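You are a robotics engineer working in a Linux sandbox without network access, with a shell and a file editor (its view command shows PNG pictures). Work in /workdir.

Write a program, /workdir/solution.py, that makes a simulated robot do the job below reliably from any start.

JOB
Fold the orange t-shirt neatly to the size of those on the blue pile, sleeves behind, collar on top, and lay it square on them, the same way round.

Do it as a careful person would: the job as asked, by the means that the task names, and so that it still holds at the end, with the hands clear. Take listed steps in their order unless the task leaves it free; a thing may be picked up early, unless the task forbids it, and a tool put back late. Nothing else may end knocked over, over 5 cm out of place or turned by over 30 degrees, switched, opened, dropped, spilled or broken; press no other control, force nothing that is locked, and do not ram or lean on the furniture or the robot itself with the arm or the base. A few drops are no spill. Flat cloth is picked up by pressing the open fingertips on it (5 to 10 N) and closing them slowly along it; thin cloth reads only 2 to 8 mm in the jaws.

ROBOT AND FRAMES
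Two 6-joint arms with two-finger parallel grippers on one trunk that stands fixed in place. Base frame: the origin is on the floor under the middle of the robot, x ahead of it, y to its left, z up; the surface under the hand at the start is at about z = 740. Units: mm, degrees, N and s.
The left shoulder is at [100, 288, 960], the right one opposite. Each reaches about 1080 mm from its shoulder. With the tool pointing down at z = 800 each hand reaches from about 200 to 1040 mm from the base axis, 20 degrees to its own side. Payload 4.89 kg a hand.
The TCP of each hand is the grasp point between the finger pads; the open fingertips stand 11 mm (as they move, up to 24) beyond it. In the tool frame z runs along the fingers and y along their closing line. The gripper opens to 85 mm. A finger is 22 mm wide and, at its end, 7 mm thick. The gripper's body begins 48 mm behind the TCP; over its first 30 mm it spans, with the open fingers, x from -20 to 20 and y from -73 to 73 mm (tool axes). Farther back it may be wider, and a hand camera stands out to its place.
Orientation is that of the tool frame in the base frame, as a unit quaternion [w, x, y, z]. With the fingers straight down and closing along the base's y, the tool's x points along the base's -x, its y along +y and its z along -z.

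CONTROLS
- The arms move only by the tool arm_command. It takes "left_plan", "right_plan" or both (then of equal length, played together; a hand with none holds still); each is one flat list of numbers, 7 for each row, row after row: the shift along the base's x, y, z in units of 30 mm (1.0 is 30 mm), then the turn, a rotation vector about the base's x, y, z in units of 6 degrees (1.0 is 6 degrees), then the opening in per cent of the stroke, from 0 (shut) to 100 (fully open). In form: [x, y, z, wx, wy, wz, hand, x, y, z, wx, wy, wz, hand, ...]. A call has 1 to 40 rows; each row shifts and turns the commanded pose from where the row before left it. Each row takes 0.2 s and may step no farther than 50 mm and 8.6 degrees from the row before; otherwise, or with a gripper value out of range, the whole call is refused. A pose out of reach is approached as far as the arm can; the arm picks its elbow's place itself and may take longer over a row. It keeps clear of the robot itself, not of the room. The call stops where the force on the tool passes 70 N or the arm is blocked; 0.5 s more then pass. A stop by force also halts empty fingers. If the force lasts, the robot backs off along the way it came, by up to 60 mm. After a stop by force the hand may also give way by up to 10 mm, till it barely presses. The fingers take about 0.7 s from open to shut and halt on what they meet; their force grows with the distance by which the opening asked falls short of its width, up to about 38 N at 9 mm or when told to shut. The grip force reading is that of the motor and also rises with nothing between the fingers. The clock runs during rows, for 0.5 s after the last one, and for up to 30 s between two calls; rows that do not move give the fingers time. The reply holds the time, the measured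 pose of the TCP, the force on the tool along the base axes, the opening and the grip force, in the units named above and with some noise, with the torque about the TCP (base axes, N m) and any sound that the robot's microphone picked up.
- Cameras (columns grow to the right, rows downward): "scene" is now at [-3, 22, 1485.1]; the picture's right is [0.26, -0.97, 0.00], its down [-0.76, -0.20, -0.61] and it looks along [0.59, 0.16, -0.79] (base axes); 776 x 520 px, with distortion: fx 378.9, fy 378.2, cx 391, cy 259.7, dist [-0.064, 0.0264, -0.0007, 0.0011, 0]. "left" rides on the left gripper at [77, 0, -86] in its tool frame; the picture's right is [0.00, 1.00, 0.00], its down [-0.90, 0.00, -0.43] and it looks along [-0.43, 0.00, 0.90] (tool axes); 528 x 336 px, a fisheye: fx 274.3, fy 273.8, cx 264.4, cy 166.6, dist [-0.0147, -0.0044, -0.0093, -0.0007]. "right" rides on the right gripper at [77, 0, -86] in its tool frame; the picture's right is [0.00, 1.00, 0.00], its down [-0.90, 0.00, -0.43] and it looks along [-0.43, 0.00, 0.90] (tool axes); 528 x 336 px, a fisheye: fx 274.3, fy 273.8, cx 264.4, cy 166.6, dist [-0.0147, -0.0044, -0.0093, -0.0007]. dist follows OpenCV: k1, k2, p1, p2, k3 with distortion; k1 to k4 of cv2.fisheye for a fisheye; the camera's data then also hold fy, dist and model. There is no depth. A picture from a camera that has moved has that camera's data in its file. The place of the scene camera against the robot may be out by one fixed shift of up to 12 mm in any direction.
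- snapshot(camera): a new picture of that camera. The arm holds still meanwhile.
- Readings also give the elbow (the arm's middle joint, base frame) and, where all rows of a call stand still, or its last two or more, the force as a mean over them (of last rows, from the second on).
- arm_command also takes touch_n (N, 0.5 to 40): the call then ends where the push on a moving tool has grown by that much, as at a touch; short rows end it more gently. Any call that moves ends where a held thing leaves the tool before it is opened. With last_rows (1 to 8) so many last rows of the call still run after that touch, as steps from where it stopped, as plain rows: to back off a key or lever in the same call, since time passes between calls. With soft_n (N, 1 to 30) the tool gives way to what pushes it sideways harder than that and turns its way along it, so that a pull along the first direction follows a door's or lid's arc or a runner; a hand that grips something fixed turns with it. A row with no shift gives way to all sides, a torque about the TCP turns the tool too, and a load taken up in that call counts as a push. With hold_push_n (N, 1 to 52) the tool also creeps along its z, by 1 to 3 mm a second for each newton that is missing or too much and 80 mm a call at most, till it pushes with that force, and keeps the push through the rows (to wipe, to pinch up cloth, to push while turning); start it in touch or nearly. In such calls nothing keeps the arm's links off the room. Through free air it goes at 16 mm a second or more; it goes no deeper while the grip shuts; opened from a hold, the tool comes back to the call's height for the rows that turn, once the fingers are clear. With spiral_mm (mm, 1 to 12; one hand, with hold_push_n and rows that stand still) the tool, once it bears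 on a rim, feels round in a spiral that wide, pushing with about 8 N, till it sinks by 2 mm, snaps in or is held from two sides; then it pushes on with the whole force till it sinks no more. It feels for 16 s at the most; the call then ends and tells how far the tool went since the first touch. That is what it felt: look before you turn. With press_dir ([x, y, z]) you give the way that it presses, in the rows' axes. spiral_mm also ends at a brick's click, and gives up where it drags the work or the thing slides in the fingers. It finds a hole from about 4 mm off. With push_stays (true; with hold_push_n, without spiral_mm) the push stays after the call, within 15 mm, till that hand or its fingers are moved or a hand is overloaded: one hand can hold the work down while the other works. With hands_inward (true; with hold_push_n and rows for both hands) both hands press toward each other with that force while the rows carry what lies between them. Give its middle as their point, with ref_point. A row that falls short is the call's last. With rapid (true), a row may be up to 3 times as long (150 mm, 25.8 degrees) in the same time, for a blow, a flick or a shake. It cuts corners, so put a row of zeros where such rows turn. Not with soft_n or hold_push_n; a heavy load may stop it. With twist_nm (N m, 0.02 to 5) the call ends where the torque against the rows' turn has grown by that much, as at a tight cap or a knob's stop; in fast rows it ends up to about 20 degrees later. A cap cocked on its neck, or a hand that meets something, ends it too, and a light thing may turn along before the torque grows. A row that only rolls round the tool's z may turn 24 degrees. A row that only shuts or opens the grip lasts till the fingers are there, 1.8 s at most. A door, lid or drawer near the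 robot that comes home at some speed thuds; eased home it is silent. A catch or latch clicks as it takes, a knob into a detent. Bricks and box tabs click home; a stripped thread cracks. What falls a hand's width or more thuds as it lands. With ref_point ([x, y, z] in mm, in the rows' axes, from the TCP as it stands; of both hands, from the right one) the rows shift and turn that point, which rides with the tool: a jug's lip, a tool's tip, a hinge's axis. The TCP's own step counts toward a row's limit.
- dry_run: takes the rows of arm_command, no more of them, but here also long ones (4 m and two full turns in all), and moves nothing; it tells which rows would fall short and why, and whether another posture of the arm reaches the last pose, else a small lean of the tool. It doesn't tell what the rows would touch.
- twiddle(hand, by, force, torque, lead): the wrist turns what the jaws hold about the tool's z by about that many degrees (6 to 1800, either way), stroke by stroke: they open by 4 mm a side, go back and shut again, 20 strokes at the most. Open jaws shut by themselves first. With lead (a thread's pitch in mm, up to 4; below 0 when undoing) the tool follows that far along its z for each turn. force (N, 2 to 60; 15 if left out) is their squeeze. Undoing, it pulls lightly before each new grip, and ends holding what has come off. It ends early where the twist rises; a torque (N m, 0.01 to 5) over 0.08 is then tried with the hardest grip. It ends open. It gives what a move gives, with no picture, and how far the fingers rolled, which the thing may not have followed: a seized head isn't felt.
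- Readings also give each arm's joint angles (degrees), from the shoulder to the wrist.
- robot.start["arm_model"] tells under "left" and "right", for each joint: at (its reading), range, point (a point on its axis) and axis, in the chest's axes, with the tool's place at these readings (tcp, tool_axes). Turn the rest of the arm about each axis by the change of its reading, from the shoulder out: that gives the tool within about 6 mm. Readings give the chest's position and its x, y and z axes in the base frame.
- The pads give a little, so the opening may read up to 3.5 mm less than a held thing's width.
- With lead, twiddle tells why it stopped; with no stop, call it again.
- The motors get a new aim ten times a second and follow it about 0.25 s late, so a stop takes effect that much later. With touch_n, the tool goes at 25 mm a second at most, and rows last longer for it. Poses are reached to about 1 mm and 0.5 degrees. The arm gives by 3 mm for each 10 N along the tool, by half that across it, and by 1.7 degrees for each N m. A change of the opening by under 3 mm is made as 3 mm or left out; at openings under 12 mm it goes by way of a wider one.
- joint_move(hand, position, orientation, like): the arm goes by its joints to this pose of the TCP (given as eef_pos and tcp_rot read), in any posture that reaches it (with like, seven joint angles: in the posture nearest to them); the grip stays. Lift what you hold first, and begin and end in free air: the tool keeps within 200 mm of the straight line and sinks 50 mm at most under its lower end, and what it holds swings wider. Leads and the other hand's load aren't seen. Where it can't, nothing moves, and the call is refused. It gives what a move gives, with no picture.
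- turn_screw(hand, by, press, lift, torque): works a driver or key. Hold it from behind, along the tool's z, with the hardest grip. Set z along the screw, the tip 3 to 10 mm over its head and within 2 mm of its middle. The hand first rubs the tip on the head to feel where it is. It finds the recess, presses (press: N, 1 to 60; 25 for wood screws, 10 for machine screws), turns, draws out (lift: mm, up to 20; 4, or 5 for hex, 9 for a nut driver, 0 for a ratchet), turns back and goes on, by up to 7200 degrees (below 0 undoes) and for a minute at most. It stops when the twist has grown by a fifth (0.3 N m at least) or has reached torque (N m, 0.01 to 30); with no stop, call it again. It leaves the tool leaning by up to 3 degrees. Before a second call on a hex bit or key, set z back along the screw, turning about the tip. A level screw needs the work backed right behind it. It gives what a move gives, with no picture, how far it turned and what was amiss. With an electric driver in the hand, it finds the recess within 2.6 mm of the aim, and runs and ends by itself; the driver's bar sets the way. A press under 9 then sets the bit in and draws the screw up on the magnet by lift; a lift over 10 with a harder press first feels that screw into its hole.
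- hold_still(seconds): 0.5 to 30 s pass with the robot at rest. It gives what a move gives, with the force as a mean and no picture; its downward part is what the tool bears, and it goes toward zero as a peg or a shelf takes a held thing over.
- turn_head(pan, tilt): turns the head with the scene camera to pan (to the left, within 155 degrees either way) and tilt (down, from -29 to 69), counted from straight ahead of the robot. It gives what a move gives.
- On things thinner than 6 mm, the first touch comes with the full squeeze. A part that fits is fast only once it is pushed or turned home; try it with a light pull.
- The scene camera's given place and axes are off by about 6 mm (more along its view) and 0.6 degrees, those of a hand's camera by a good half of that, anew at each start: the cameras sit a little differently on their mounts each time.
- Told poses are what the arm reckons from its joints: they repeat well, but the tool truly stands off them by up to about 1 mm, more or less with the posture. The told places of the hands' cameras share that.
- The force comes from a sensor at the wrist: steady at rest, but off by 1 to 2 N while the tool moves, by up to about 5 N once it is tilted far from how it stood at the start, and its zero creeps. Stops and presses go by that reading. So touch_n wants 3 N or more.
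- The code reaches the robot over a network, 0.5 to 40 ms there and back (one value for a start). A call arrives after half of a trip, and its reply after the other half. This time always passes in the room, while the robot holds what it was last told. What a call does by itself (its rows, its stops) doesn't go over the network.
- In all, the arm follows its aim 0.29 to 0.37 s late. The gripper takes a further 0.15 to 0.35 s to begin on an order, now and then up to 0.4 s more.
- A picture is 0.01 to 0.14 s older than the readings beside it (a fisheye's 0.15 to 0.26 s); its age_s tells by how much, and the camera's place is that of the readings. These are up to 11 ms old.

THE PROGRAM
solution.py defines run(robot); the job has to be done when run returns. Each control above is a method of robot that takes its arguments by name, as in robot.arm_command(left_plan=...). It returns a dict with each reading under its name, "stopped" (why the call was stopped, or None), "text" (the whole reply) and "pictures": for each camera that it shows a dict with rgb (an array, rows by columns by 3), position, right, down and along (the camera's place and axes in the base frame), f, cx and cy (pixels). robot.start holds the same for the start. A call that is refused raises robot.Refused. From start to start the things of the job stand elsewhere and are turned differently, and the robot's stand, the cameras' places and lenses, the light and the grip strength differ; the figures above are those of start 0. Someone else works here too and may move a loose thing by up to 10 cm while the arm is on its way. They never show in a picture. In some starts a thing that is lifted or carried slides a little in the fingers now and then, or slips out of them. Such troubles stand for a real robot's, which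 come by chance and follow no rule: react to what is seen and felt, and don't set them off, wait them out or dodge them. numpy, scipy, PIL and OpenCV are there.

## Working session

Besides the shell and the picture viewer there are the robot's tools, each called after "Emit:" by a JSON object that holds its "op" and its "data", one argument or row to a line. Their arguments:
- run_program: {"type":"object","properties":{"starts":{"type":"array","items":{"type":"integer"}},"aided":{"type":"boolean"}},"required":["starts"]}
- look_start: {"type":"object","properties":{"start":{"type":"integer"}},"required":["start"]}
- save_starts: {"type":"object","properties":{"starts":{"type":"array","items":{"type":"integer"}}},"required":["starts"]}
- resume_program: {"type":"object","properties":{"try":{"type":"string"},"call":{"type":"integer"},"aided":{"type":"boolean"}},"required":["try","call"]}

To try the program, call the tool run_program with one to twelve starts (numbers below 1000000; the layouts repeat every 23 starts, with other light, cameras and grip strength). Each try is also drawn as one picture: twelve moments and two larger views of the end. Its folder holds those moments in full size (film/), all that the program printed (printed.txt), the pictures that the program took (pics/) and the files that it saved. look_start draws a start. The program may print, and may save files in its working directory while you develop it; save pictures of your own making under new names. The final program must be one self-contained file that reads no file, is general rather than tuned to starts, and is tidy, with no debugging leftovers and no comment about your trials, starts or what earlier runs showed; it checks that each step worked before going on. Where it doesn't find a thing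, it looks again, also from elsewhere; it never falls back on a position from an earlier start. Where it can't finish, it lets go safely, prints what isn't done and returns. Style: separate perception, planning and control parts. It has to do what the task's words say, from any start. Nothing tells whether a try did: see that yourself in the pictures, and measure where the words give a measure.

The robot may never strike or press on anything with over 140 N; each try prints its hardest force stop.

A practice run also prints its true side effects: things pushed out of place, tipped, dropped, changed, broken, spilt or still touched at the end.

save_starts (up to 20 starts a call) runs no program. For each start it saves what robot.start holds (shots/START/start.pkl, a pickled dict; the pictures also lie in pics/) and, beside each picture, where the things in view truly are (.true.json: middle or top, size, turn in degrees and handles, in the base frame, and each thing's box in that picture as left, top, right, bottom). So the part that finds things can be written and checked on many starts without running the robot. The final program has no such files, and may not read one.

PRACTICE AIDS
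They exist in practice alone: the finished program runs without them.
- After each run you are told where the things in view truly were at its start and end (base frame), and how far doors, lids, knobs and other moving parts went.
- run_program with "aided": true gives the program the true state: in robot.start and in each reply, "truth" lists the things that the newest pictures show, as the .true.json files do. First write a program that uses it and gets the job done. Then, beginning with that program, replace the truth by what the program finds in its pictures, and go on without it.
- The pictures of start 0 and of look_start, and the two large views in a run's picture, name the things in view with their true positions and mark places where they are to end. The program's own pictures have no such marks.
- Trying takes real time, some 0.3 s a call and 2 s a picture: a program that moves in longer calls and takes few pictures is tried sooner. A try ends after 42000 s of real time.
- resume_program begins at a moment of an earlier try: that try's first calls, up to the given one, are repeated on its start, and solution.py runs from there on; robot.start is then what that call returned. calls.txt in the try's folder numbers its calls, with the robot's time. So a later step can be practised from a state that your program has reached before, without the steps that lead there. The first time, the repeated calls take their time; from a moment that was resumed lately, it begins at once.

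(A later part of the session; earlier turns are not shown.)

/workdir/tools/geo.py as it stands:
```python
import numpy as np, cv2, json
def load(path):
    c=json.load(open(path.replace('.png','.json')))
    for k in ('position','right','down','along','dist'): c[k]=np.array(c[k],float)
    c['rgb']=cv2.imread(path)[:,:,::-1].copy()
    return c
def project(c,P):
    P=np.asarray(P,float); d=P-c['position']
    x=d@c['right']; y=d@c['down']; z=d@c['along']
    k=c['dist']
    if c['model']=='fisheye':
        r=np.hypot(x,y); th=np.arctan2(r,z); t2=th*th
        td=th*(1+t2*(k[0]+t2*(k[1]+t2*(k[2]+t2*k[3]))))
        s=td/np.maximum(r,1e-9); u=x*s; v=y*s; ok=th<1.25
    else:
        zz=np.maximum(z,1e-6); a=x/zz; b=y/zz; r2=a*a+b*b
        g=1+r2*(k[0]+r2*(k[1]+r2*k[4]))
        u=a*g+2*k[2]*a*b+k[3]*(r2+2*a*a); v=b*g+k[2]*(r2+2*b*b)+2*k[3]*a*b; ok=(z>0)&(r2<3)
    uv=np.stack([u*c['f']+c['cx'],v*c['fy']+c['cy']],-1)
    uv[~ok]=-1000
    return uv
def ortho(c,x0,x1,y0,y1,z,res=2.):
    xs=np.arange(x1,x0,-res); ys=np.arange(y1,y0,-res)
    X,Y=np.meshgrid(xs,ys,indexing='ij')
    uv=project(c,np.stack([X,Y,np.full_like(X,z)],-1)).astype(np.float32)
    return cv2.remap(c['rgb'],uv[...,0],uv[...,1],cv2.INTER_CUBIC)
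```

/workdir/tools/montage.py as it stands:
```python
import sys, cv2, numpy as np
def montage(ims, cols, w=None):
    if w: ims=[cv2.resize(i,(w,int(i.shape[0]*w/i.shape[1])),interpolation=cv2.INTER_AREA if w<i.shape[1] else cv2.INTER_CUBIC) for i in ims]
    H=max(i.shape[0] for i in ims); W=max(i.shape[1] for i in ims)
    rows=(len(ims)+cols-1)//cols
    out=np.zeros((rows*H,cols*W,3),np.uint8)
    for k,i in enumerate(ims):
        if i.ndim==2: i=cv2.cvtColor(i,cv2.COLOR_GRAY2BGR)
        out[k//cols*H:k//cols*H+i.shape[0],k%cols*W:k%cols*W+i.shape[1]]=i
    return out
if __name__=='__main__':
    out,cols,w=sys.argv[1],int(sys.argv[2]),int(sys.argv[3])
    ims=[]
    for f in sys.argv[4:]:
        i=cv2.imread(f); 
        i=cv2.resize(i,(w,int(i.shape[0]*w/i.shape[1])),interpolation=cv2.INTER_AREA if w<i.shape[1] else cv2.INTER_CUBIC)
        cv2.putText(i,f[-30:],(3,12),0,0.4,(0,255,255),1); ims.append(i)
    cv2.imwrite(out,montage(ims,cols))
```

View /workdir/view/a.png

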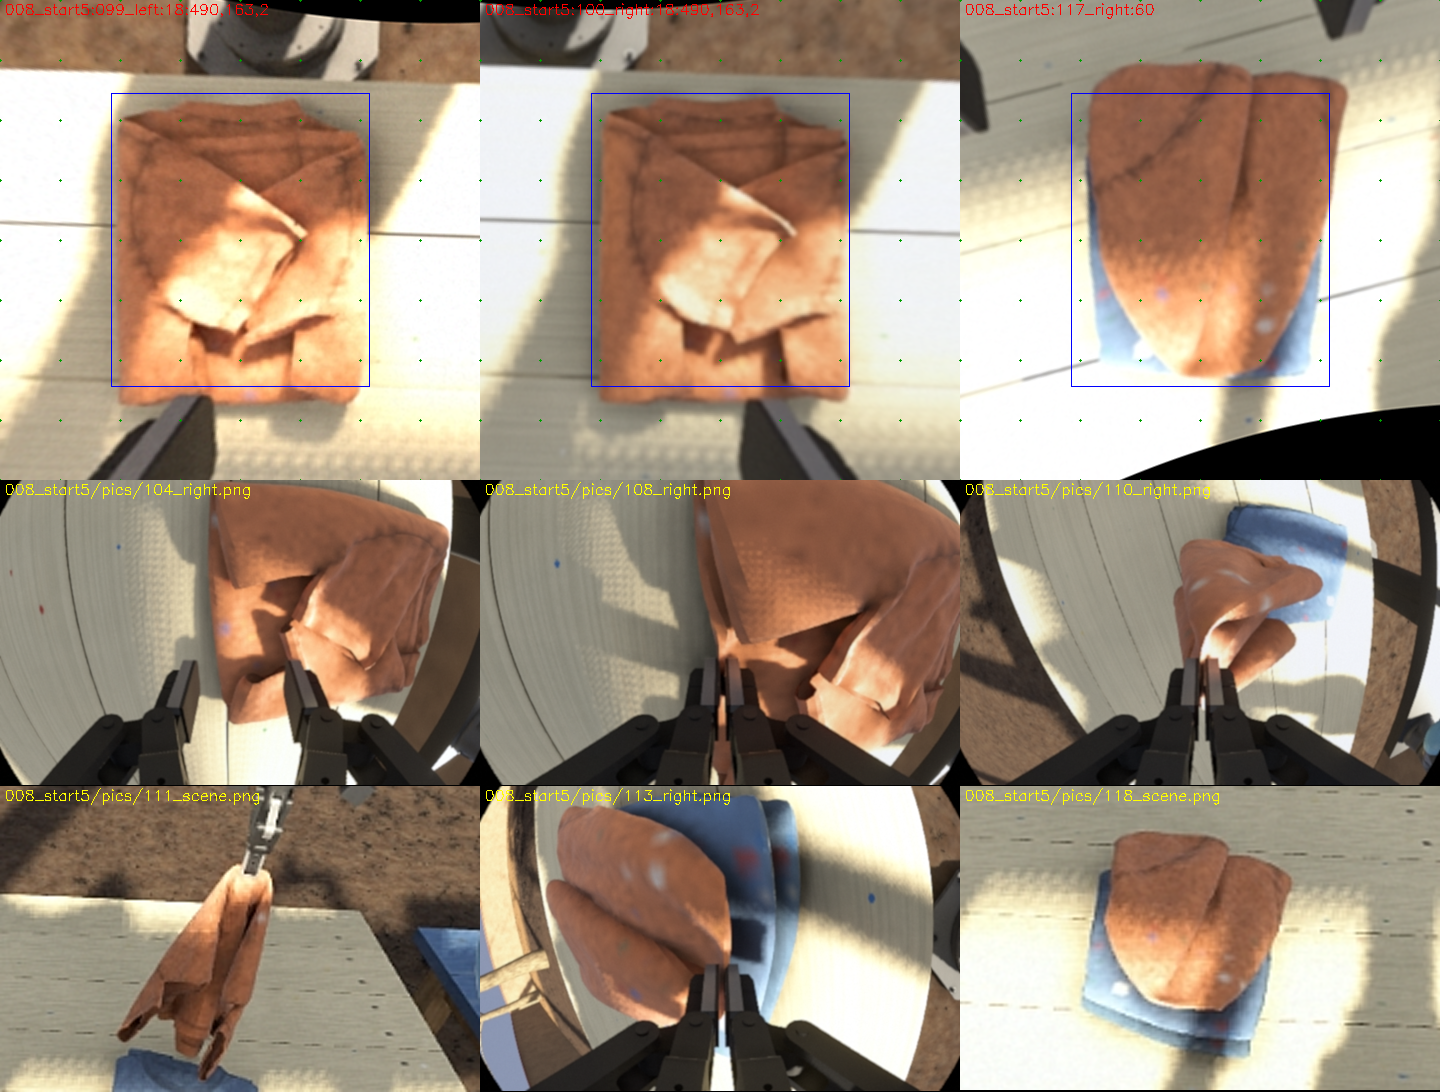

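```bash
cd /workdir; ls; ls src tools runs; cat mk.sh; for f in p0_head p1_see p2_kin p3_shirt; do echo "#### $f"; cat src/$f.py; done
```

```text
mk.sh
pics
runs
shots
solution.py
src
start0
tools
view
runs:
003_start0
004_start14
004_start15
005_start14
005_start15
006_start13
006_start5
007_start13
007_start5
008_start5

src:
e1.py
e2.py
e3.py
e3lib.py
e4.py
e5.py
exp_base.py
p0_head.py
p1_see.py
p2_kin.py
p3_shirt.py
p5_act.py
r1.py
x_lib.py
x_log.py

tools:
geo.py
looks.py
mock.py
mock0.py
montage.py
rec.py
resume_mock.py
tables.json
top.py
cd /workdir/src; cat p0_head.py p1_see.py p2_kin.py p3_shirt.py p5_act.py x_log.py x_lib.py $1.py > ../solution.py
#### p0_head
import time

import cv2
import numpy as np
from scipy.spatial.transform import Rotation

HANDS = ("left", "right")
SIDE = {"left": 1, "right": -1}
OTHER = {"left": "right", "right": "left"}
TABLE_Z = 740.0
TIP = 23.0  # from the TCP to the ends of the nearly shut fingers


def unit(v):
    v = np.asarray(v, float)
    return v / max(np.linalg.norm(v), 1e-9)


def heading(degrees):
    return np.array([np.cos(np.radians(degrees)), np.sin(np.radians(degrees))])


def angle(v):
    return float(np.degrees(np.arctan2(v[1], v[0])))


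def wrap(degrees):
    return (degrees + 180) % 360 - 180


def distance(a, b):
    return float(np.linalg.norm(np.asarray(a)[:2] - np.asarray(b)[:2]))


def above(xy, height):
    return np.array([xy[0], xy[1], TABLE_Z + height], float)


class Frame:
    """A place and a direction in the table's plane; local points are (along, to the left)."""

    def __init__(self, origin, turn):
        self.origin, self.turn = np.array(origin[:2], float), float(turn)
        self.axes = np.array([heading(turn), heading(turn + 90)])

    def place(self, local):
        return self.origin + np.asarray(local, float) @ self.axes

    def direction(self, local):
        return np.asarray(local, float) @ self.axes

    def local(self, point):
        return (np.asarray(point, float)[..., :2] - self.origin) @ self.axes.T

    def moved(self, along=0.0, left=0.0, turn=0.0):
        return Frame(self.place((along, left)), self.turn + turn)

#### p1_see

def project(camera, points):
    """Pixels of points in the base frame, and their distances from the lens."""
    d = np.asarray(points, float) - camera["position"]
    x, y, z = d @ camera["right"], d @ camera["down"], d @ camera["along"]
    k = camera["dist"]
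    if camera["model"] == "fisheye":
        r = np.maximum(np.hypot(x, y), 1e-9)
        t = np.arctan2(r, z)
        bent = t * np.polyval([k[3], k[2], k[1], k[0], 1], t * t)
        u, v, seen = x * bent / r, y * bent / r, t < 1.02
    else:
        a, b = x / np.maximum(z, 1e-6), y / np.maximum(z, 1e-6)
        r2 = np.minimum(a * a + b * b, 9)
        gain = np.polyval([k[4], k[1], k[0], 1], r2)
        u = a * gain + 2 * k[2] * a * b + k[3] * (r2 + 2 * a * a)
        v = b * gain + k[2] * (r2 + 2 * b * b) + 2 * k[3] * a * b
        seen = r2 < 3
    pixels = np.stack([u * camera["f"] + camera["cx"], v * camera["fy"] + camera["cy"]], -1)
    pixels[~seen] = -1000
    return pixels.astype(np.float32), np.linalg.norm(d, axis=-1)


def hidden(camera, points):
    """Which points lie behind a part of the robot (camera["bodies"]: rods with radii)."""
    rays = points - camera["position"]
    rays /= np.linalg.norm(rays, axis=-1, keepdims=True)
    covered = np.zeros(points.shape[:-1], bool)
    for a, b, radius in camera["bodies"]:
        steps = int(np.linalg.norm(b - a) / (0.6 * radius)) + 2
        for ball in np.linspace(a, b, steps) - camera["position"]:
            if ball @ ball > (1.1 * radius) ** 2:
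                covered |= rays @ ball > np.sqrt(ball @ ball - radius ** 2)
    return covered


def orange(rgb, white):
    """Per pixel: +1 for orange cloth, -1 for anything else, and how far that can be trusted."""
    r, g, _ = np.moveaxis(rgb / white * 255, -1, 0)
    needed = np.interp(r, [0, 215, 245], [3, 44, 22])
    vote = np.clip((r - g - needed) / (0.4 * needed + 2), -1, 1)
    trust = np.interp(g, [225, 245], [1, 0.02]) * np.interp(r, [12, 30], [0.05, 1])
    return vote, trust


def white_level(rgb):
    """The colour at which this camera saturates."""
    pixels = rgb.reshape(-1, 3)[::5].astype(np.float32)
    bright = pixels[pixels.sum(1) >= np.percentile(pixels.sum(1), 98)].mean(0)
    return bright if bright.min() > 205 else np.full(3, max(bright.max(), 235), np.float32)


class TopView:
    """What several pictures show of a level plane, as a map from +1 (yes) over 0 (not seen) to -1 (no)."""

    def __init__(self, pictures, bounds, judge=orange, height=2.0, cell=2.0):
        self.corner, self.cell = np.array([bounds[0], bounds[2]], float), cell
        x, y = np.meshgrid(np.arange(bounds[0], bounds[1], cell), np.arange(bounds[2], bounds[3], cell), indexing="ij")
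        self.xy = np.stack([x, y], -1)
        points = np.stack([x, y, np.full_like(x, TABLE_Z + height)], -1)
        self.layers = [self._layer(camera, points, judge) for camera in pictures]
        total = sum(weight for _, _, weight in self.layers)
        self.map = (sum(vote * weight for _, vote, weight in self.layers) / (total + 0.02)).astype(np.float32)

    @staticmethod
    def _layer(camera, points, judge):
        pixels, reach = project(camera, points)
        smooth = cv2.GaussianBlur(camera["rgb"].astype(np.float32), (0, 0), 0.7)
        colours = cv2.remap(smooth, pixels, None, cv2.INTER_LINEAR)
        rows, columns = smooth.shape[:2]
        inside = (pixels > 2).all(-1) & (pixels[..., 0] < columns - 3) & (pixels[..., 1] < rows - 3)
        covered = cv2.resize(hidden(camera, points[::3, ::3]).astype(np.float32), inside.shape[::-1]) > 0.01
        vote, trust = judge(colours, white_level(camera["rgb"]))
        return colours, vote, trust * (inside & ~covered) * (550 / reach) ** 6

    def at(self, points):
        cells = ((np.asarray(points) - self.corner) / self.cell).astype(np.float32)
        flat = cells.reshape(-1, 2)[:, ::-1]
        flat = np.resize(flat, (len(flat) // 1000 + 1, 1000, 2))
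        values = cv2.remap(self.map, flat, None, cv2.INTER_LINEAR)
        return values.ravel()[:cells.size // 2].reshape(cells.shape[:-1])

    def blob(self, near=None):
        """The points of the largest patch, or of a large one nearest to a place."""
        mask = cv2.morphologyEx((self.map > 0.1).astype(np.uint8), cv2.MORPH_OPEN, np.ones((3, 3), np.uint8))
        joined = cv2.morphologyEx(mask, cv2.MORPH_CLOSE, np.ones((9, 9), np.uint8))
        count, labels, stats, _ = cv2.connectedComponentsWithStats(joined)
        if count < 2:
            return np.zeros((0, 2))
        areas = stats[1:, cv2.CC_STAT_AREA]
        patches = [self.xy[labels == i + 1] for i in np.argsort(-areas) if areas[i] > 0.2 * areas.max()]
        if near is None:
            return patches[0]
        return min(patches, key=lambda patch: np.linalg.norm(patch - near, axis=1).min())

    def edges(self, points, normals, span):
        """How far along each normal the map steps from yes to no, and how clearly (0 to 1)."""
        offsets = np.arange(-span - 6, span + 7.0)
        profile = self.at(points[:, None] + normals[:, None] * offsets[:, None])
        kernel = np.array([[1] * 6 + [0] + [-1] * 6], np.float32) / 12
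        step = cv2.filter2D(profile, -1, kernel)[:, 6:-6]
        best = np.argmax(step - 0.1 * np.abs(offsets[6:-6]) / span, axis=1)
        return offsets[6:-6][best], step[np.arange(len(best)), best]


def outline(*lines, spacing=8.0):
    """Points and outward normals along lines that have the cloth on their left."""
    points, normals = [], []
    for line in lines:
        for a, b in zip(np.array(line[:-1], float), np.array(line[1:], float)):
            count = max(1, round(distance(a, b) / spacing))
            points += [a + (b - a) * (i + 0.5) / count for i in range(count)]
            normals += [unit([b[1] - a[1], a[0] - b[0]])] * count
    return np.array(points), np.array(normals)


def fit_outline(view, shape, guess, shift=60.0, turn=15.0):
    """The frame near a guess in which an outline matches the view, and how well (1 at best)."""
    points, normals = shape
    middle = points.mean(0)
    steps = np.arange(-shift, shift + 1, 7.0)
    shifts = np.stack(np.meshgrid(steps, steps), -1).reshape(-1, 1, 2)
    best = -np.inf
    for extra in np.arange(-turn, turn + 0.1, 2.5):
        frame = Frame(guess.place(middle), guess.turn + extra).moved(*-middle)
        p, n = frame.place(points[::2]), frame.direction(normals[::2])
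        score = (view.at(p - 8 * n + shifts) - view.at(p + 8 * n + shifts)).mean(1)
        score -= 0.1 * np.linalg.norm(shifts[:, 0], axis=1) / 100
        if score.max() > best:
            best, found = score.max(), Frame(frame.origin + shifts[score.argmax(), 0], frame.turn)
    arms = points - middle
    slopes = np.column_stack([normals, (arms[:, 0] * normals[:, 1] - arms[:, 1] * normals[:, 0]) / 100])
    for span in (14, 12, 10, 10):
        offsets, clear = view.edges(found.place(points), found.direction(normals), span)
        weights = np.clip(clear - 0.4, 0, 1) / (1 + (offsets / (0.4 * span)) ** 2)
        along, left, twist = np.linalg.solve(slopes.T * weights @ slopes + 0.3 * np.eye(3), slopes.T * weights @ offsets)
        found = found.moved(*(middle + (along, left)), np.degrees(twist / 100)).moved(*-middle)
    return found, float(np.clip(clear, 0, 1).mean())

#### p2_kin

def shoulder(hand):
    return np.array([60.0, 420.0 * SIDE[hand], 960.0])


def tool_down(yaw=0.0, lean=(0.0, 0.0)):
    """Fingers down. At yaw 0 they close along y, the camera toward the robot; they point along lean (degrees)."""
    return (Rotation.from_rotvec([lean[1], -lean[0], 0], degrees=True)
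            * Rotation.from_euler("z", yaw, degrees=True) * Rotation.from_quat([0, 1, 0, 0]))


class Posture:
    """Where an arm's links stand, elbow up, with its fingertips at tip."""

    def __init__(self, hand, tip, rotation):
        self.tip, self.axes = np.asarray(tip, float), rotation.as_matrix()
        base, forward = shoulder(hand), self.axes[:, 2]
        self.wrist = self.tip - (242 + TIP) * forward
        reach = self.wrist - base
        swing = angle(reach) + SIDE[hand] * np.degrees(np.arcsin(min(134 / np.hypot(*reach[:2]), 1)))
        out, across = np.append(heading(swing), 0), np.append(heading(swing + 90), 0)
        link = np.cross(forward, across)
        self.bend = np.linalg.norm(link)
        link /= max(self.bend, 1e-6)
        self.roll = np.degrees(np.arctan2(-link @ self.axes[:, 1], -link @ self.axes[:, 0]))
        self.knuckle = self.wrist - 100 * link
        ahead, up = (self.knuckle - base) @ out, self.knuckle[2] - base[2]
        self.stretch = np.hypot(ahead, up)
        rise = np.arctan2(up, ahead) + np.arccos(np.clip(
            (425 ** 2 + self.stretch ** 2 - 392 ** 2) / (850 * self.stretch), -1, 1))
        self.elbow = base + 425 * (np.cos(rise) * out + [0, 0, np.sin(rise)])
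        self.forearm_end = base + ahead * out + [0, 0, up]
        self.base, self.inward = base, -SIDE[hand] * across

    def rods(self, width=30.0):
        """The arm and its gripper as rods (end, end, radius)."""
        def tool(x, y, z):
            return self.tip + self.axes @ [x, y, z - TIP]
        rods = [(self.base + 138 * self.inward, self.elbow + 138 * self.inward, 70), (self.elbow + 138 * self.inward, self.elbow, 75),
                (self.elbow, self.forearm_end, 52), (self.forearm_end, self.knuckle, 55), (self.knuckle, self.wrist, 55),
                (self.wrist, tool(0, 0, -140), 50), (tool(0, 0, -140), tool(0, 0, -75), 40), (tool(60, 0, -105), tool(85, 0, -100), 30)]
        for side in (1, -1):
            pad = side * (width / 2 + 5)
            rods += [(tool(0, pad, TIP - 10 - width / 8), tool(0, pad, -20), 14), (tool(0, pad + 8 * side, -25), tool(0, 55 * side, -65), 22)]
        return rods


class Pose:
    """Fingertips' place, yaw and lean of the tool, and the opening in mm (None: as it is)."""

    def __init__(self, tip, yaw, lean=(0.0, 0.0), opening=None):
        self.tip, self.yaw, self.lean, self.opening = np.array(tip, float), float(yaw), np.array(lean, float), opening

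    def rotation(self):
        return tool_down(self.yaw, self.lean)

    def but(self, shift=(0, 0, 0), **changes):
        return Pose(**{**vars(self), "tip": self.tip + shift, **changes})


def bearing(hand, xy):
    """The yaw at which the wrist is in the middle of its range there."""
    return angle(np.asarray(xy)[:2] - shoulder(hand)[:2]) + 12 * SIDE[hand]


def within_reach(hand, pose, along=None, stretch=790):
    """The pose, leant outward (or only along a given line) as far as the arm needs to get there."""
    outward = heading(bearing(hand, pose.tip))
    way, most = (outward, 100) if along is None else (along * np.sign(along @ outward + 1e-9), 50)
    for more in range(0, most, 3):
        leant = pose.but(lean=pose.lean + more * way)
        if Posture(hand, leant.tip, leant.rotation()).stretch < stretch:
            break
    while Posture(hand, leant.tip, leant.rotation()).stretch < 250 and leant.lean @ outward > 3:
        leant = leant.but(lean=leant.lean - 3 * outward)
    return leant

#### p3_shirt

# The t-shirt laid flat, in a frame between its neck points that points toward the hem.
LENGTH = 470.0
NECK, SLEEVE_TIP, SLEEVE_END, ARMPIT, HEM = np.array([(0, 58), (114, 260), (197, 216), (195, 171), (LENGTH, 170)], float)


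def mirror(point, side=-1):
    return np.asarray(point, float) * (1, side)


def both_sides(*line):
    return [line, [mirror(point) for point in reversed(line)]]


SHOULDERS = outline(*both_sides(ARMPIT + (35, 0), ARMPIT, SLEEVE_END, SLEEVE_TIP, NECK, (10, 25), (12, 0)))
SKIRT = outline(*both_sides((LENGTH, 0), HEM, HEM - (170, 0)))
```

```bash
cd /workdir; for f in p5_act x_log x_lib; do echo "#### $f"; cat src/$f.py; done
```

```text
#### p5_act

class Arms:
    """Moves both hands through poses and takes pictures."""

    def __init__(self, robot):
        self.robot, self.reading = robot, robot.start
        self.opening = {hand: self.width(hand) if self.width(hand) > 15 else 0.0 for hand in HANDS}

    def width(self, hand):
        return self.reading[hand + "_gripper_width"]

    def force(self, hand):
        return np.array(self.reading[hand + "_wrist_force"], float)

    def pose(self, hand):
        w, x, y, z = self.reading[hand + "_tcp_rot"]
        rotation = Rotation.from_quat([x, y, z, w])
        forward = rotation.apply([0, 0, 1])
        tip = np.array(self.reading[hand + "_eef_pos"], float) + TIP * forward
        lean = unit(forward[:2]) * np.degrees(np.arccos(np.clip(-forward[2], -1, 1)))
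        yaw = (tool_down(0, lean).inv() * rotation).as_rotvec(degrees=True)[2]
        middle = bearing(hand, tip)
        return Pose(tip, middle + wrap(-yaw - middle), lean)

    def move(self, paths, step=48.0, turn=8.0, settle=0):
        """Takes the hands through lists of poses, side by side; step and turn are the most for one row."""
        paths = {hand: path if isinstance(path, list) else [path] for hand, path in paths.items()}
        now = {hand: self.pose(hand) for hand in paths}
        rows = {hand: [] for hand in paths}
        for k in range(max(map(len, paths.values()))):
            goal = {hand: path[k] if k < len(path) and path[k] else now[hand] for hand, path in paths.items()}
            count = max(self._rows_needed(now[hand], goal[hand], step, turn) for hand in paths)
            for hand in paths:
                if goal[hand].opening is not None:
                    self.opening[hand] = goal[hand].opening
                rows[hand] += self._rows(now[hand], goal[hand], count, self.opening[hand])
            now = goal
        for hand in paths:
            rows[hand] += [[0.0] * 6 + rows[hand][-1][6:]] * settle
        for first in range(0, len(rows[hand]), 40):
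            plans = {h + "_plan": np.ravel(rows[h][first:first + 40]).tolist() for h in rows}
            self.take(self.robot.arm_command(rapid=step > 48 or turn > 8, **plans))
            if self.reading["stopped"]:
                break

    def take(self, reading):
        self.reading = reading

    @staticmethod
    def _rows_needed(a, b, step, turn):
        tilt = np.linalg.norm(b.lean - a.lean)
        way = np.linalg.norm(b.tip - a.tip) + TIP * np.radians(tilt)
        return int(max(1, np.ceil(way / step), np.ceil((abs(b.yaw - a.yaw) * (1 + tilt / 400) + tilt) / turn)))

    @staticmethod
    def _rows(a, b, count, opening):
        parts = np.linspace(0, 1, count + 1)
        turns = [tool_down(a.yaw + t * (b.yaw - a.yaw), a.lean + t * (b.lean - a.lean)) for t in parts]
        places = [a.tip + t * (b.tip - a.tip) - TIP * turn.apply([0, 0, 1]) for t, turn in zip(parts, turns)]
        return [[*((places[i + 1] - places[i]) / 30), *((turns[i + 1] * turns[i].inv()).as_rotvec(degrees=True) / 6),
                 min(100.0, opening / 0.85)] for i in range(count)]

    def pictures(self, *cameras):
        bodies = []
        for hand in HANDS:
            pose = self.pose(hand)
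            bodies += Posture(hand, pose.tip, pose.rotation()).rods(self.width(hand))
        return [dict(self.snapshot(name), bodies=bodies, name=name) for name in cameras]

    def snapshot(self, name):
        return self.robot.snapshot(camera=name)["pictures"][name]

#### x_log

import pickle
T0 = time.time()
class Logged(Arms):
    n = 0; tag = ''; log = []; truth = None
    def __init__(s, robot):
        Arms.__init__(s, robot); s.truth = robot.start.get('truth'); s.things = {}; s.keep()
    def keep(s):
        for t in (s.truth['things'] if isinstance(s.truth, dict) else s.truth) or []:
            if 'orange' in t['name']: s.things['shirt'] = t
            elif t['centre'][2] > 765: s.things['pile'] = t
    def take(s, r):
        s.reading = r; s.n += 1; s.truth = r.get('truth', s.truth); s.keep(); s.log.append({k: v for k, v in r.items() if k != 'pictures'})
        import inspect
        tag = [f.function for f in inspect.stack()[1:4] if f.function != 'move'][0]
        print(f"#{s.n} {tag} t{r['time_s']} W{time.time()-T0:.0f}", (r['stopped'] or '')[:90], *[f"| {s.pose(h).tip.round().astype(int).tolist()} F{r[h+'_wrist_force']} w{r[h+'_gripper_width']}".replace(', ', ',') for h in HANDS], flush=True)
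    def snapshot(s, name):
        r = s.robot.snapshot(camera=name); s.n += 1; s.truth = r.get('truth', s.truth); s.keep(); s.log.append(dict(snap=name, truth=r.get('truth')))
        pickle.dump(s.log, open('log.pkl', 'wb')); return r['pictures'][name]
    def rept(s):
        t = s.things.get('shirt')
        if t: print('     truth', str(np.array(t['own_corners']).astype(int).tolist()).replace(' ', ''), 'neck', t['neck'], 'top', t['top_z'], flush=True)

#### x_lib

class Grip:
    def __init__(s, edge, out, bite=24., gap=7., end=None, margin=16., scoop=0., height=0., yaw=None):
        s.edge, s.out, s.bite, s.gap, s.end, s.margin, s.scoop, s.height, s.yaw = np.array(edge, float), unit(out), bite, gap, end, margin, scoop, height, yaw
    def centre(s): return s.edge - s.out * (s.bite - s.gap) / 2
    def pose(s, hand, height):
        mid = bearing(hand, s.edge) if s.yaw is None else s.yaw
        yaw = mid + (angle(s.out) + 90 - mid + 90) % 180 - 90
        return within_reach(hand, Pose(above(s.centre(), height), yaw, -s.out * s.scoop, s.bite + s.gap), heading(yaw), 803)
    def offset(s, view, p, n, span):
        o, c = view.edges(p + np.outer([-6, 0, 6], [n[1], -n[0]]), np.array([n] * 3), span)
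        return float(np.median(o)) if np.median(c) > 0.55 else 0.
    def refine(s, view, span=22):
        e0 = s.edge.copy()
        for _ in range(2):
            s.edge = s.edge + s.out * s.offset(view, s.edge, s.out, span)
            if s.end is not None: s.edge = s.edge + s.end * s.offset(view, s.edge - 0.8 * s.bite * s.out + s.margin * s.end, s.end, span)
        print('     refine', e0.round(), (s.edge - e0).round())
def around(p, r): return (p[0] - r, p[0] + r, p[1] - r, p[1] + r)
def tip_grip(pts, d, inset=17, opening=40):
    s = pts @ d; near = pts[s > s.max() - 45]; end = pts[s > s.max() - 8].mean(0); ax = unit(end - near.mean(0)); n = np.array([-ax[1], ax[0]])
    g = Grip(end - inset * ax + n * opening / 2, n, opening / 2, opening / 2); g.edge = end - inset * ax; g.tipdir = g.axis = ax; g.inset = inset
    return g
TWIST = {}
def pinch(A, grips, force=7., after=True, tries=2):
    R = {h: g.pose(h, 85) for h, g in grips.items()}
    A.move(R, 110, 22, settle=1)
    for (h, g), pic in zip(grips.items(), A.pictures(*grips)):
        v = TopView([pic], around(g.edge, 90), height=2 + g.height, cell=1.5)
        if hasattr(g, 'tipdir'):
            pts = v.blob(g.edge); pts = pts[np.linalg.norm(pts - g.edge, axis=1) < 55]
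            if len(pts) > 50: e = tip_grip(pts, g.tipdir, g.inset).edge; print('     tip', g.edge.round(), (e - g.edge).round()); g.edge = e
        else: g.refine(v)
        if hasattr(g, 'axis'): TWIST[h] = R[h].yaw - angle(g.axis)
    F0 = {h: A.force(h)[2] for h in grips}
    low = {h: 2.0 + g.height * 0.55 - (2 - tries) for h, g in grips.items()}
    A.move({h: [R[h].but(tip=above(g.centre(), low[h] + dz)) for dz in (45, 10, 0)] for h, g in grips.items()})
    print('     press', {h: round(A.force(h)[2] - F0[h], 1) for h in grips})
    A.move({h: A.pose(h).but((0, 0, float(np.clip((A.force(h)[2] - F0[h] - force) * 0.3, -2.5 - 0.2 * grips[h].height, 6))), opening=0.) for h in grips})
    A.move({h: A.pose(h) for h in grips}) if max(A.width(h) for h in grips) > 22 else None
    if after: A.pictures(*grips)
    missed = {h: g for h, g in grips.items() if A.width(h) < 0.6}
    if missed and not tries: stop(A, 'missed')
    if missed and tries:
        A.move({h: A.pose(h).but((0, 0, 60), opening=30.) for h in missed}, 60)
        for g in missed.values(): g.bite += 8 * (not hasattr(g, 'tipdir'))
        pinch(A, missed, force, after, tries - 1)
def stop(A, why):
    print('STOP', why)
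    if type(A.robot).__name__ != 'Mock': raise SystemExit(why)
def with_axis(g, axis): g.axis = np.array(axis); return g
def yaw_for(A, h, axis):
    y = A.pose(h).yaw; return float(np.clip(y + wrap(TWIST[h] + angle(axis) - y), -140, 140))
def look_pose(h, xy, height=380):
    return within_reach(h, Pose(above(np.array(xy) + (35, 0), height), 0, (-13, 0), 85.))
def look(A, c, hands=HANDS, spread=135, height=380, dx=0):
    A.move({h: look_pose(h, (c[0] + dx * SIDE[h], c[1] + SIDE[h] * spread * (len(hands) - 1)), height) for h in hands}, 110, 22, settle=1)
    pics = A.pictures(*hands); A.pictures('scene'); A.rept(); return pics
def release(A, away, brush=0., lift=110, then=None):
    A.move({h: [A.pose(h).but(opening=24.)] + [A.pose(h).but((*(a * f * max(brush, 8)), 0 if brush else 12 * f)) for f in ((.5, 1) if brush else (1,))]
            + [within_reach(h, A.pose(h).but((*(a * (brush + 12)), z))) for z in (45, lift)] for h, a in away.items()})
def pair(F, yaws, s, height, d, lean=(0, 0)):
    sg = np.sign(F.axes[1][1])
    return {h: within_reach(h, Pose(above(F.place((s, sg * SIDE[h] * d / 2)), height), yaws[h], lean)) for h in HANDS}
def zipp(ways): return {h: [w[h] for w in ways] for h in HANDS}
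def hang(A, F, s, height, d, dstep, first=200):
    a, b = A.pose('left'), A.pose('right')
    yaws = {h: yaw_for(A, h, F.axes[1] * np.sign(F.axes[1][1]) * SIDE[h]) for h in HANDS}
    top = pair(F, yaws, s, height, d)
    up = {h: within_reach(h, A.pose(h).but((*(0.3 * (top[h].tip - A.pose(h).tip)[:2]), first))) for h in HANDS}
    A.move(zipp([up, top]), 80, 16, settle=1)
    for i in range(7):
        n = unit(A.pose('left').tip - A.pose('right').tip); T = (A.force('right') - A.force('left')) @ n / 2
        if T > 1.2 or not dstep or min(A.width(h) for h in HANDS) < 0.6: break
        d += dstep; A.move(pair(F, yaws, s, height, d))
    if T > 3: d -= min(25, (T - 2) * 3)
    print('   held', round(d), 'T', round(T, 1)); A.pictures('scene'); A.rept()
    if min(A.width(h) for h in HANDS) < 0.6: stop(A, 'lost')
    return yaws, d
def lay(A, F, L, d, dstep):
    """F: where the hands end, and their way"""
    yaws, d = hang(A, F, -L - 50, L + 50, d, dstep)
    A.move(zipp([pair(F, yaws, s, z, d) for s, z in ((-L - 35, L - 5), (-0.45 * L, 0.33 * L), (-50, 28), (0, 14))]))
def fold_sleeve(A, h, S, side, g, tilt, zend, UF=104, brush=40):
    a = A.pose(h); e = S.local(g.edge - g.bite * g.out); out = S.axes @ g.out; out2 = S.direction(out * (1, -1))
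    b = above(S.place((e[0], side * (2 * UF + 17) - e[1])), zend); r = distance(a.tip, b) / 2
    yaw = a.yaw + (angle(out2) - angle(g.out) + 90) % 180 - 90
    path = []
    for t in np.linspace(0, np.pi, 7)[1:]:
        f = (1 - np.cos(t)) / 2
        path.append(within_reach(h, Pose(a.tip + (b - a.tip) * f + [0, 0, 0.62 * r * np.sin(t) + tilt / 9 * f], a.yaw + (yaw - a.yaw) * t / np.pi, a.lean * (1 - f) - out2 * tilt * t / np.pi), None, 770))
    A.move({h: path}, 60, 20); A.pictures(h)
    release(A, {h: out2}, brush)
def carry(A, K, half_w, length, pile, across_end, tilt=45, bite=30):
    """K: frame at the collar end of the face-down package"""
    grips = {}
    for h in HANDS:
        side = SIDE[h] * np.sign(K.axes[1][1]); o = K.axes[1] * side
        if across_end: grips[h] = Grip(K.place((length, side * (half_w - 24))), K.axes[0], bite, 14, o, 24, scoop=9, height=10, yaw=90 * -SIDE[h])
        else: grips[h] = Grip(K.place((length - 20, side * half_w)), o, bite + 4, 12, K.axes[0], 20, scoop=9, height=10)
        grips[h].axis = o
    pinch(A, grips)
    F = pile; d = distance(A.pose('left').tip, A.pose('right').tip) + (0 if across_end else -8)
    l = length - (bite if across_end else 20); s0 = -length / 2; end = s0 + l
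    yaws, d = hang(A, F, s0 - 20, 41 + length + 30, d, 0, 130)
    A.pictures('left', 'right')
    ways = [pair(F, yaws, s, 41 + z, d, -F.axes[0] * tilt * f) for s, z, f in ((s0 - 5, l - 5, .2), (s0 + 0.4 * l, 0.68 * l, .5), (end - 35, 60, .9), (end + 4, 20, 1))]
    A.move(zipp(ways), 40); A.pictures('scene'); A.rept()
    release(A, {h: F.axes[0] for h in HANDS}, 30 if across_end else 0)
def pile_frame(A):
    p = A.things['pile']; return Frame(p['centre'], p['yaw'] - 90)
```

```bash
cd /workdir; for f in e5 r1; do echo "#### $f"; cat src/$f.py; done; cat tools/resume_mock.py; cat tools/top.py
```

```text
#### e5
def run(robot):
    try: job(robot)
    except SystemExit as e: print('ABORT', e)
def job(robot):
    A = Logged(robot); A.rept(); pile = pile_frame(A)
    X = pile.origin[0] < 650
    table, yc, x0 = ((355, 1150, -690, 690), 200, 400) if X else ((408, 1190, -750, 635), 100, 450)
    A.take(robot.turn_head(pan=4, tilt=45))
    c = np.array(A.things['shirt']['centre'][:2])
    A.move(dict(left=look_pose('left', c, 300), right=look_pose('right', pile.origin - (0, 60), 330)), 110, 22, settle=1)
    pics = A.pictures('left', 'right', 'scene')
    pts = TopView(pics[:1], table, height=6).blob(); far = pts[np.argmax(np.linalg.norm(pts - pts.mean(0), axis=1))]
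    print('far', far, A.things['shirt']['own_corners'][3])
    A.move(dict(right=Pose((500, -520, 1080), 0)), 110, 22)
    pinch(A, dict(left=tip_grip(pts[np.linalg.norm(pts - far, axis=1) < 60], unit(far - pts.mean(0)))))
    a = A.pose('left'); xr = x0 + 190; ya, yb = yc - 200, yc + 330
    yaw = yaw_for(A, 'left', (0, 1))
    def L(y, z): return within_reach('left', Pose(above((xr, y), z), yaw))
    A.move(dict(left=[a.but((0, 0, 250)), L(ya, 600)]), 80, 16, settle=1)
    A.move(dict(left=[L(ya + 15, 500), L(ya + 370, 130), L(yb, 20)], right=[None, None, look_pose('right', (xr, ya + 60), 330)]), 48, 16, settle=1)
    pts = TopView(A.pictures('right'), table, height=4).blob(); A.rept()
    pinch(A, dict(right=tip_grip(pts, np.array([0, -1.]))))
    F = Frame((x0 + 40, yc + 20), 180)
    lay(A, F, 320, max(430, distance(A.pose('left').tip, A.pose('right').tip) - 30), 25)
    s_, h_ = A.pose('left').tip[:2], A.pose('right').tip[:2]
    release(A, dict(right=unit([-1, -1])))
    v = TopView(look(A, F.place((-190, 60)), ['right'], height=400), table)
    S_, H_ = mirror(SLEEVE_TIP), HEM
    g = Frame((0, 0), angle(h_ - s_) - angle(H_ - S_)); g = Frame((s_ + h_) / 2 - g.place((S_ + H_) / 2), g.turn)
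    shape = outline([ARMPIT, SLEEVE_END, SLEEVE_TIP, NECK, (12, 0), mirror(NECK), mirror((NECK + SLEEVE_TIP) / 2)])
    f, s = fit_outline(v, shape, g, 60, 20); print('diag', f.origin, f.turn, s)
    ax = f.direction(unit(SLEEVE_TIP - NECK)); out = np.array([-ax[1], ax[0]]); tip = f.place(SLEEVE_TIP)
    k = np.array(max(A.things['shirt']['own_corners'][2:], key=lambda c: distance(c, s_))[:2]); print('c2', tip, k)
    if distance(k, tip) > 35: tip = k
    pinch(A, dict(right=with_axis(Grip(tip - 17 * ax, out, end=ax, margin=17), ax)))
    F = Frame((x0 + 380, yc + 10), 0)
    lay(A, F, 360, 440, 25)
    release(A, {h: unit([1, SIDE[h]]) for h in HANDS})
    v = TopView(look(A, F.place((-220, 0))), table)
    f, s = fit_outline(v, SKIRT, Frame(F.place((110, 0)), 180), 70, 15); print('skirt', f.origin, f.turn, s)
    if s < 0.35: stop(A, 'skirt')
    grips = {}
    for h in HANDS:
        side = -SIDE[h]; k = f.place(mirror(HEM, side)); o = f.axes[1] * side
        grips[h] = Grip(k - 17 * o, f.axes[0], end=o, margin=17, yaw=-90 * SIDE[h]) if X else Grip(k - 16 * f.axes[0], o, end=f.axes[0])
        grips[h].axis = o
    pinch(A, grips)
    F = Frame((x0, yc), 0); l = LENGTH - (24 if X else 16)
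    yaws, d = hang(A, F, -50, LENGTH + 40, distance(A.pose('left').tip, A.pose('right').tip) - (6 if X else 18), 10)
    A.move(zipp([pair(F, yaws, s, z, d) for s, z in ((-30, l + 10), (150, 325), (325, 200))])); A.pictures('left', 'right', 'scene'); A.rept()
    A.move(zipp([pair(F, yaws, s, z, d, (-lean, 0)) for s, z, lean in ((255, 170, 0), (185, 150, 0 if X else 8), (125, 115, 0 if X else 16))]), settle=1)
    v = TopView(A.pictures('left', 'right'), table); A.pictures('scene'); A.rept()
    S, s = fit_outline(v, outline(*both_sides(SLEEVE_TIP, NECK, (10, 25), (12, 0))), F, 50, 10); print('shoulders', S.origin, S.turn, s)
    if s < 0.35: S = F
    yaws = {h: y + S.turn for h, y in yaws.items()}; st = 2 * 238 + 20 - l
    A.move(zipp([pair(S, yaws, s, z, d) for s, z in ((st + 25, 55), (st, 14))]))
    release(A, {h: unit(-S.axes[0] + (0 if X else 2) * SIDE[h] * S.axes[1]) for h in HANDS})
    v = TopView(look(A, S.place((120, 0)), height=330), table)
    S, s = fit_outline(v, SHOULDERS, S, 30, 8); print('half', S.origin, S.turn, s)
    if s < 0.3: stop(A, 'half')
    grips = {}
    for h in HANDS:
        a, b = mirror(SLEEVE_TIP, SIDE[h]), mirror(SLEEVE_END, SIDE[h]); t = unit(b - a)
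        grips[h] = Grip(S.place(a + (b - a) * (0.5 if X else 0.72)), S.direction(np.array([-t[1], t[0]]) * SIDE[h]))
    pinch(A, grips)
    fold_sleeve(A, 'left', S, 1, grips['left'], 0, 16)
    A.move(dict(left=look_pose('left', S.place((120, 270)), 330)), 110, 22, settle=1); A.pictures('left')
    fold_sleeve(A, 'right', S, -1, grips['right'], 45 if X else 0, 19, brush=40 if X else 0)
    v = TopView(look(A, S.place((120, 0)), height=280), table, height=10)
    pts = S.local(v.blob()); lo, hi = np.percentile(pts, 1.5, axis=0), np.percentile(pts, 98.5, axis=0); print('package', lo, hi)
    carry(A, S, 106, 238, pile, X)
    look(A, pile.origin, ['right'], height=300)
#### r1
def fold_side(A, h, S, side, g, material, UF, zend, brush=40, arc=0.62):
    a = A.pose(h); out = S.axes @ g.out; out2 = S.direction(out * (1, -1))
    b = above(S.place((material[0], side * (2 * UF + 17 - material[1]))), zend); r = distance(a.tip, b) / 2
    yaw = a.yaw + (angle(out2) - angle(g.out) + 90) % 180 - 90
    path = []
    for t in np.linspace(0, np.pi, 7)[1:]:
        f = (1 - np.cos(t)) / 2
        path.append(within_reach(h, Pose(a.tip + (b - a.tip) * f + [0, 0, arc * r * np.sin(t)], a.yaw + (yaw - a.yaw) * t / np.pi, a.lean * (1 - f)), None, 770))
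    A.move({h: path}, 60, 20); A.pictures(h, 'scene')
    release(A, {h: out2}, brush)
def sides(A, S, table, UF=90, part=0.55):
    v = TopView(A.pictures('left', 'right'), table)
    S, s = fit_outline(v, SHOULDERS, S, 30, 8); print('half', S.origin, S.turn, s)
    grips = {}
    t = unit(SLEEVE_END - SLEEVE_TIP); n = np.array([-t[1], t[0]]); cuff = SLEEVE_TIP + (SLEEVE_END - SLEEVE_TIP) * part
    for h in HANDS: grips[h] = Grip(S.place(mirror(cuff, SIDE[h])), S.direction(mirror(n, SIDE[h])))
    pinch(A, grips, after=False)
    fold_side(A, 'left', S, 1, grips['left'], cuff - 24 * n, UF, 16)
    A.move(dict(left=look_pose('left', S.place((120, 300)), 300)), 110, 22)
    fold_side(A, 'right', S, -1, grips['right'], cuff - 24 * n, UF, 22)
    pics = look(A, S.place((120, 0)), height=280)
    pts = S.local(TopView(pics, table, height=10).blob()); lo, hi = np.percentile(pts, 1.5, axis=0), np.percentile(pts, 98.5, axis=0); print('package', lo, hi)
    return S, lo, hi
def one_hand(A, h, S, length, mid, F, tilt=45, bite=30):
    g = Grip(S.place((length, mid)), S.axes[0], bite, 14, scoop=9, height=8, yaw=90 * -SIDE[h])
    A.move({OTHER[h]: look_pose(OTHER[h], S.place((120, 350)), 300)}, 110, 22)
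    pinch(A, {h: g})
    a = A.pose(h); l = length - bite; s0 = -length / 2; end = s0 + l; yaw = a.yaw + wrap(F.turn + 180 - S.turn)
    def at(s, z, f): return within_reach(h, Pose(above(F.place((s, 0)), 41 + z), yaw, -F.axes[0] * tilt * f))
    A.move({h: [a.but(tip=above(S.place((length - 90, mid)), 150)), a.but(tip=above(S.place((60, mid)), 270)), at(s0 - 20, length + 30, 0)]}, 80, 16, settle=1)
    A.pictures(h, 'scene'); A.rept()
    A.move({h: [at(s0 - 5, l - 5, .2), at(s0 + .4 * l, .68 * l, .5), at(end - 35, 60, .9), at(end + 4, 20, 1)]}, 40); A.pictures(h, 'scene'); A.rept()
    release(A, {h: F.axes[0]}, 30)
    look(A, F.origin, [h], height=300)
def run(robot):
    A = Logged(robot); table = (355, 1150, -690, 690); pile = Frame((562, -233), -195)
    S, lo, hi = sides(A, Frame((365, 155), 2), table)
    one_hand(A, 'right', S, hi[0] + 3, (lo[1] + hi[1]) / 2, pile)
"""resume_mock.py RUN CALL: smoke test of solution.py in the mock, arms placed as in that call; the cloth half folded at x,y"""
import sys,pickle,runpy,os,numpy as np
sys.path.insert(0,'/workdir/tools')
import mock as M
run,call=sys.argv[1],int(sys.argv[2]); x,y,t=map(float,sys.argv[3].split(','))
e=pickle.load(open(f'/workdir/runs/{run}/log.pkl','rb'))[call-1]; m=M.Mock(int(run.split('start')[1]))
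for h in m.p: q=e[h+'_tcp_rot']; m.p[h]=np.array(e[h+'_eef_pos']); m.R[h]=M.Rot.from_quat([*q[1:],q[0]])
q=M.REST.copy(); q[:,0]=np.where(q[:,0]>245,490-q[:,0],q[:,0]); m.x[:,:2]=M.K['Frame']((x,y),t).place(q); m.x[:,2]=742; m.soft=.3; m.start=m.reply()
os.chdir('/tmp'); runpy.run_path('/workdir/solution.py')['run'](m); print('issues',m.issues)
"""top.py RUN out pic[:height[:x,y,turn]] ...  rectified views, 1 px = 1 mm, with a 50 mm grid and the pile's box"""
import sys,numpy as np,cv2,json,pickle
sys.path.insert(0,'/workdir/tools')
from rec import *
from geo import load
from montage import montage
G=lib('p0_head','p1_see','p2_kin')
def pile(run):
    n=int(run.split('start')[1].split('_')[0])%23
    T=json.load(open(f'/workdir/shots/{n}/pics/000_scene.true.json'))['things']
    p=max((t for t in T if 'folded' in t['name']),key=lambda t:t['centre'][2]); return G['Frame'](p['centre'],p['yaw']-90)
def top(c,F,h,rx=200,ry=200,s=1.2,box=None,label=''):
    a,b=np.meshgrid(np.arange(-rx,rx,1/s),np.arange(-ry,ry,1/s),indexing='ij'); xy=F.place(np.stack([a,b],-1))
    px,_=G['project'](c,np.dstack([xy,np.full(a.shape,740.+h)]))
    im=cv2.remap(np.ascontiguousarray(c['rgb'][:,:,::-1]),px,None,cv2.INTER_CUBIC)
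    for u in range(-400,401,50):
        for v in range(-400,401,50): cv2.circle(im,(int((v+ry)*s),int((u+rx)*s)),1,(0,160,0),-1)
    if box is not None:
        for (l,w),col in zip(box,((255,0,0),(255,0,255))): cv2.rectangle(im,(int((ry-w/2)*s),int((rx-l/2)*s)),(int((ry+w/2)*s),int((rx+l/2)*s)),col,1)
    cv2.putText(im,label,(4,14),0,.5,(0,0,255)); return im
if __name__=='__main__':
    out=[]
    for a in sys.argv[3:]:
        run,pic,*r=a.split(':'); c=load(f'/workdir/runs/{run}/pics/{pic}.png'); h=float(r[0]) if r else 2
        F=G['Frame'](*(lambda v:(v[:2],v[2]))([float(x) for x in r[1].split(',')])) if len(r)>1 else pile(run)
        out.append(top(c,F,h,200,290 if len(r)>2 else 200,box=[(244,215)],label=a))
    H=max(o.shape[0] for o in out); W=max(o.shape[1] for o in out)
    out=[cv2.copyMakeBorder(o,0,H-o.shape[0],0,W-o.shape[1],0) for o in out]
    cv2.imwrite(sys.argv[1],montage(out,int(sys.argv[2])))
```

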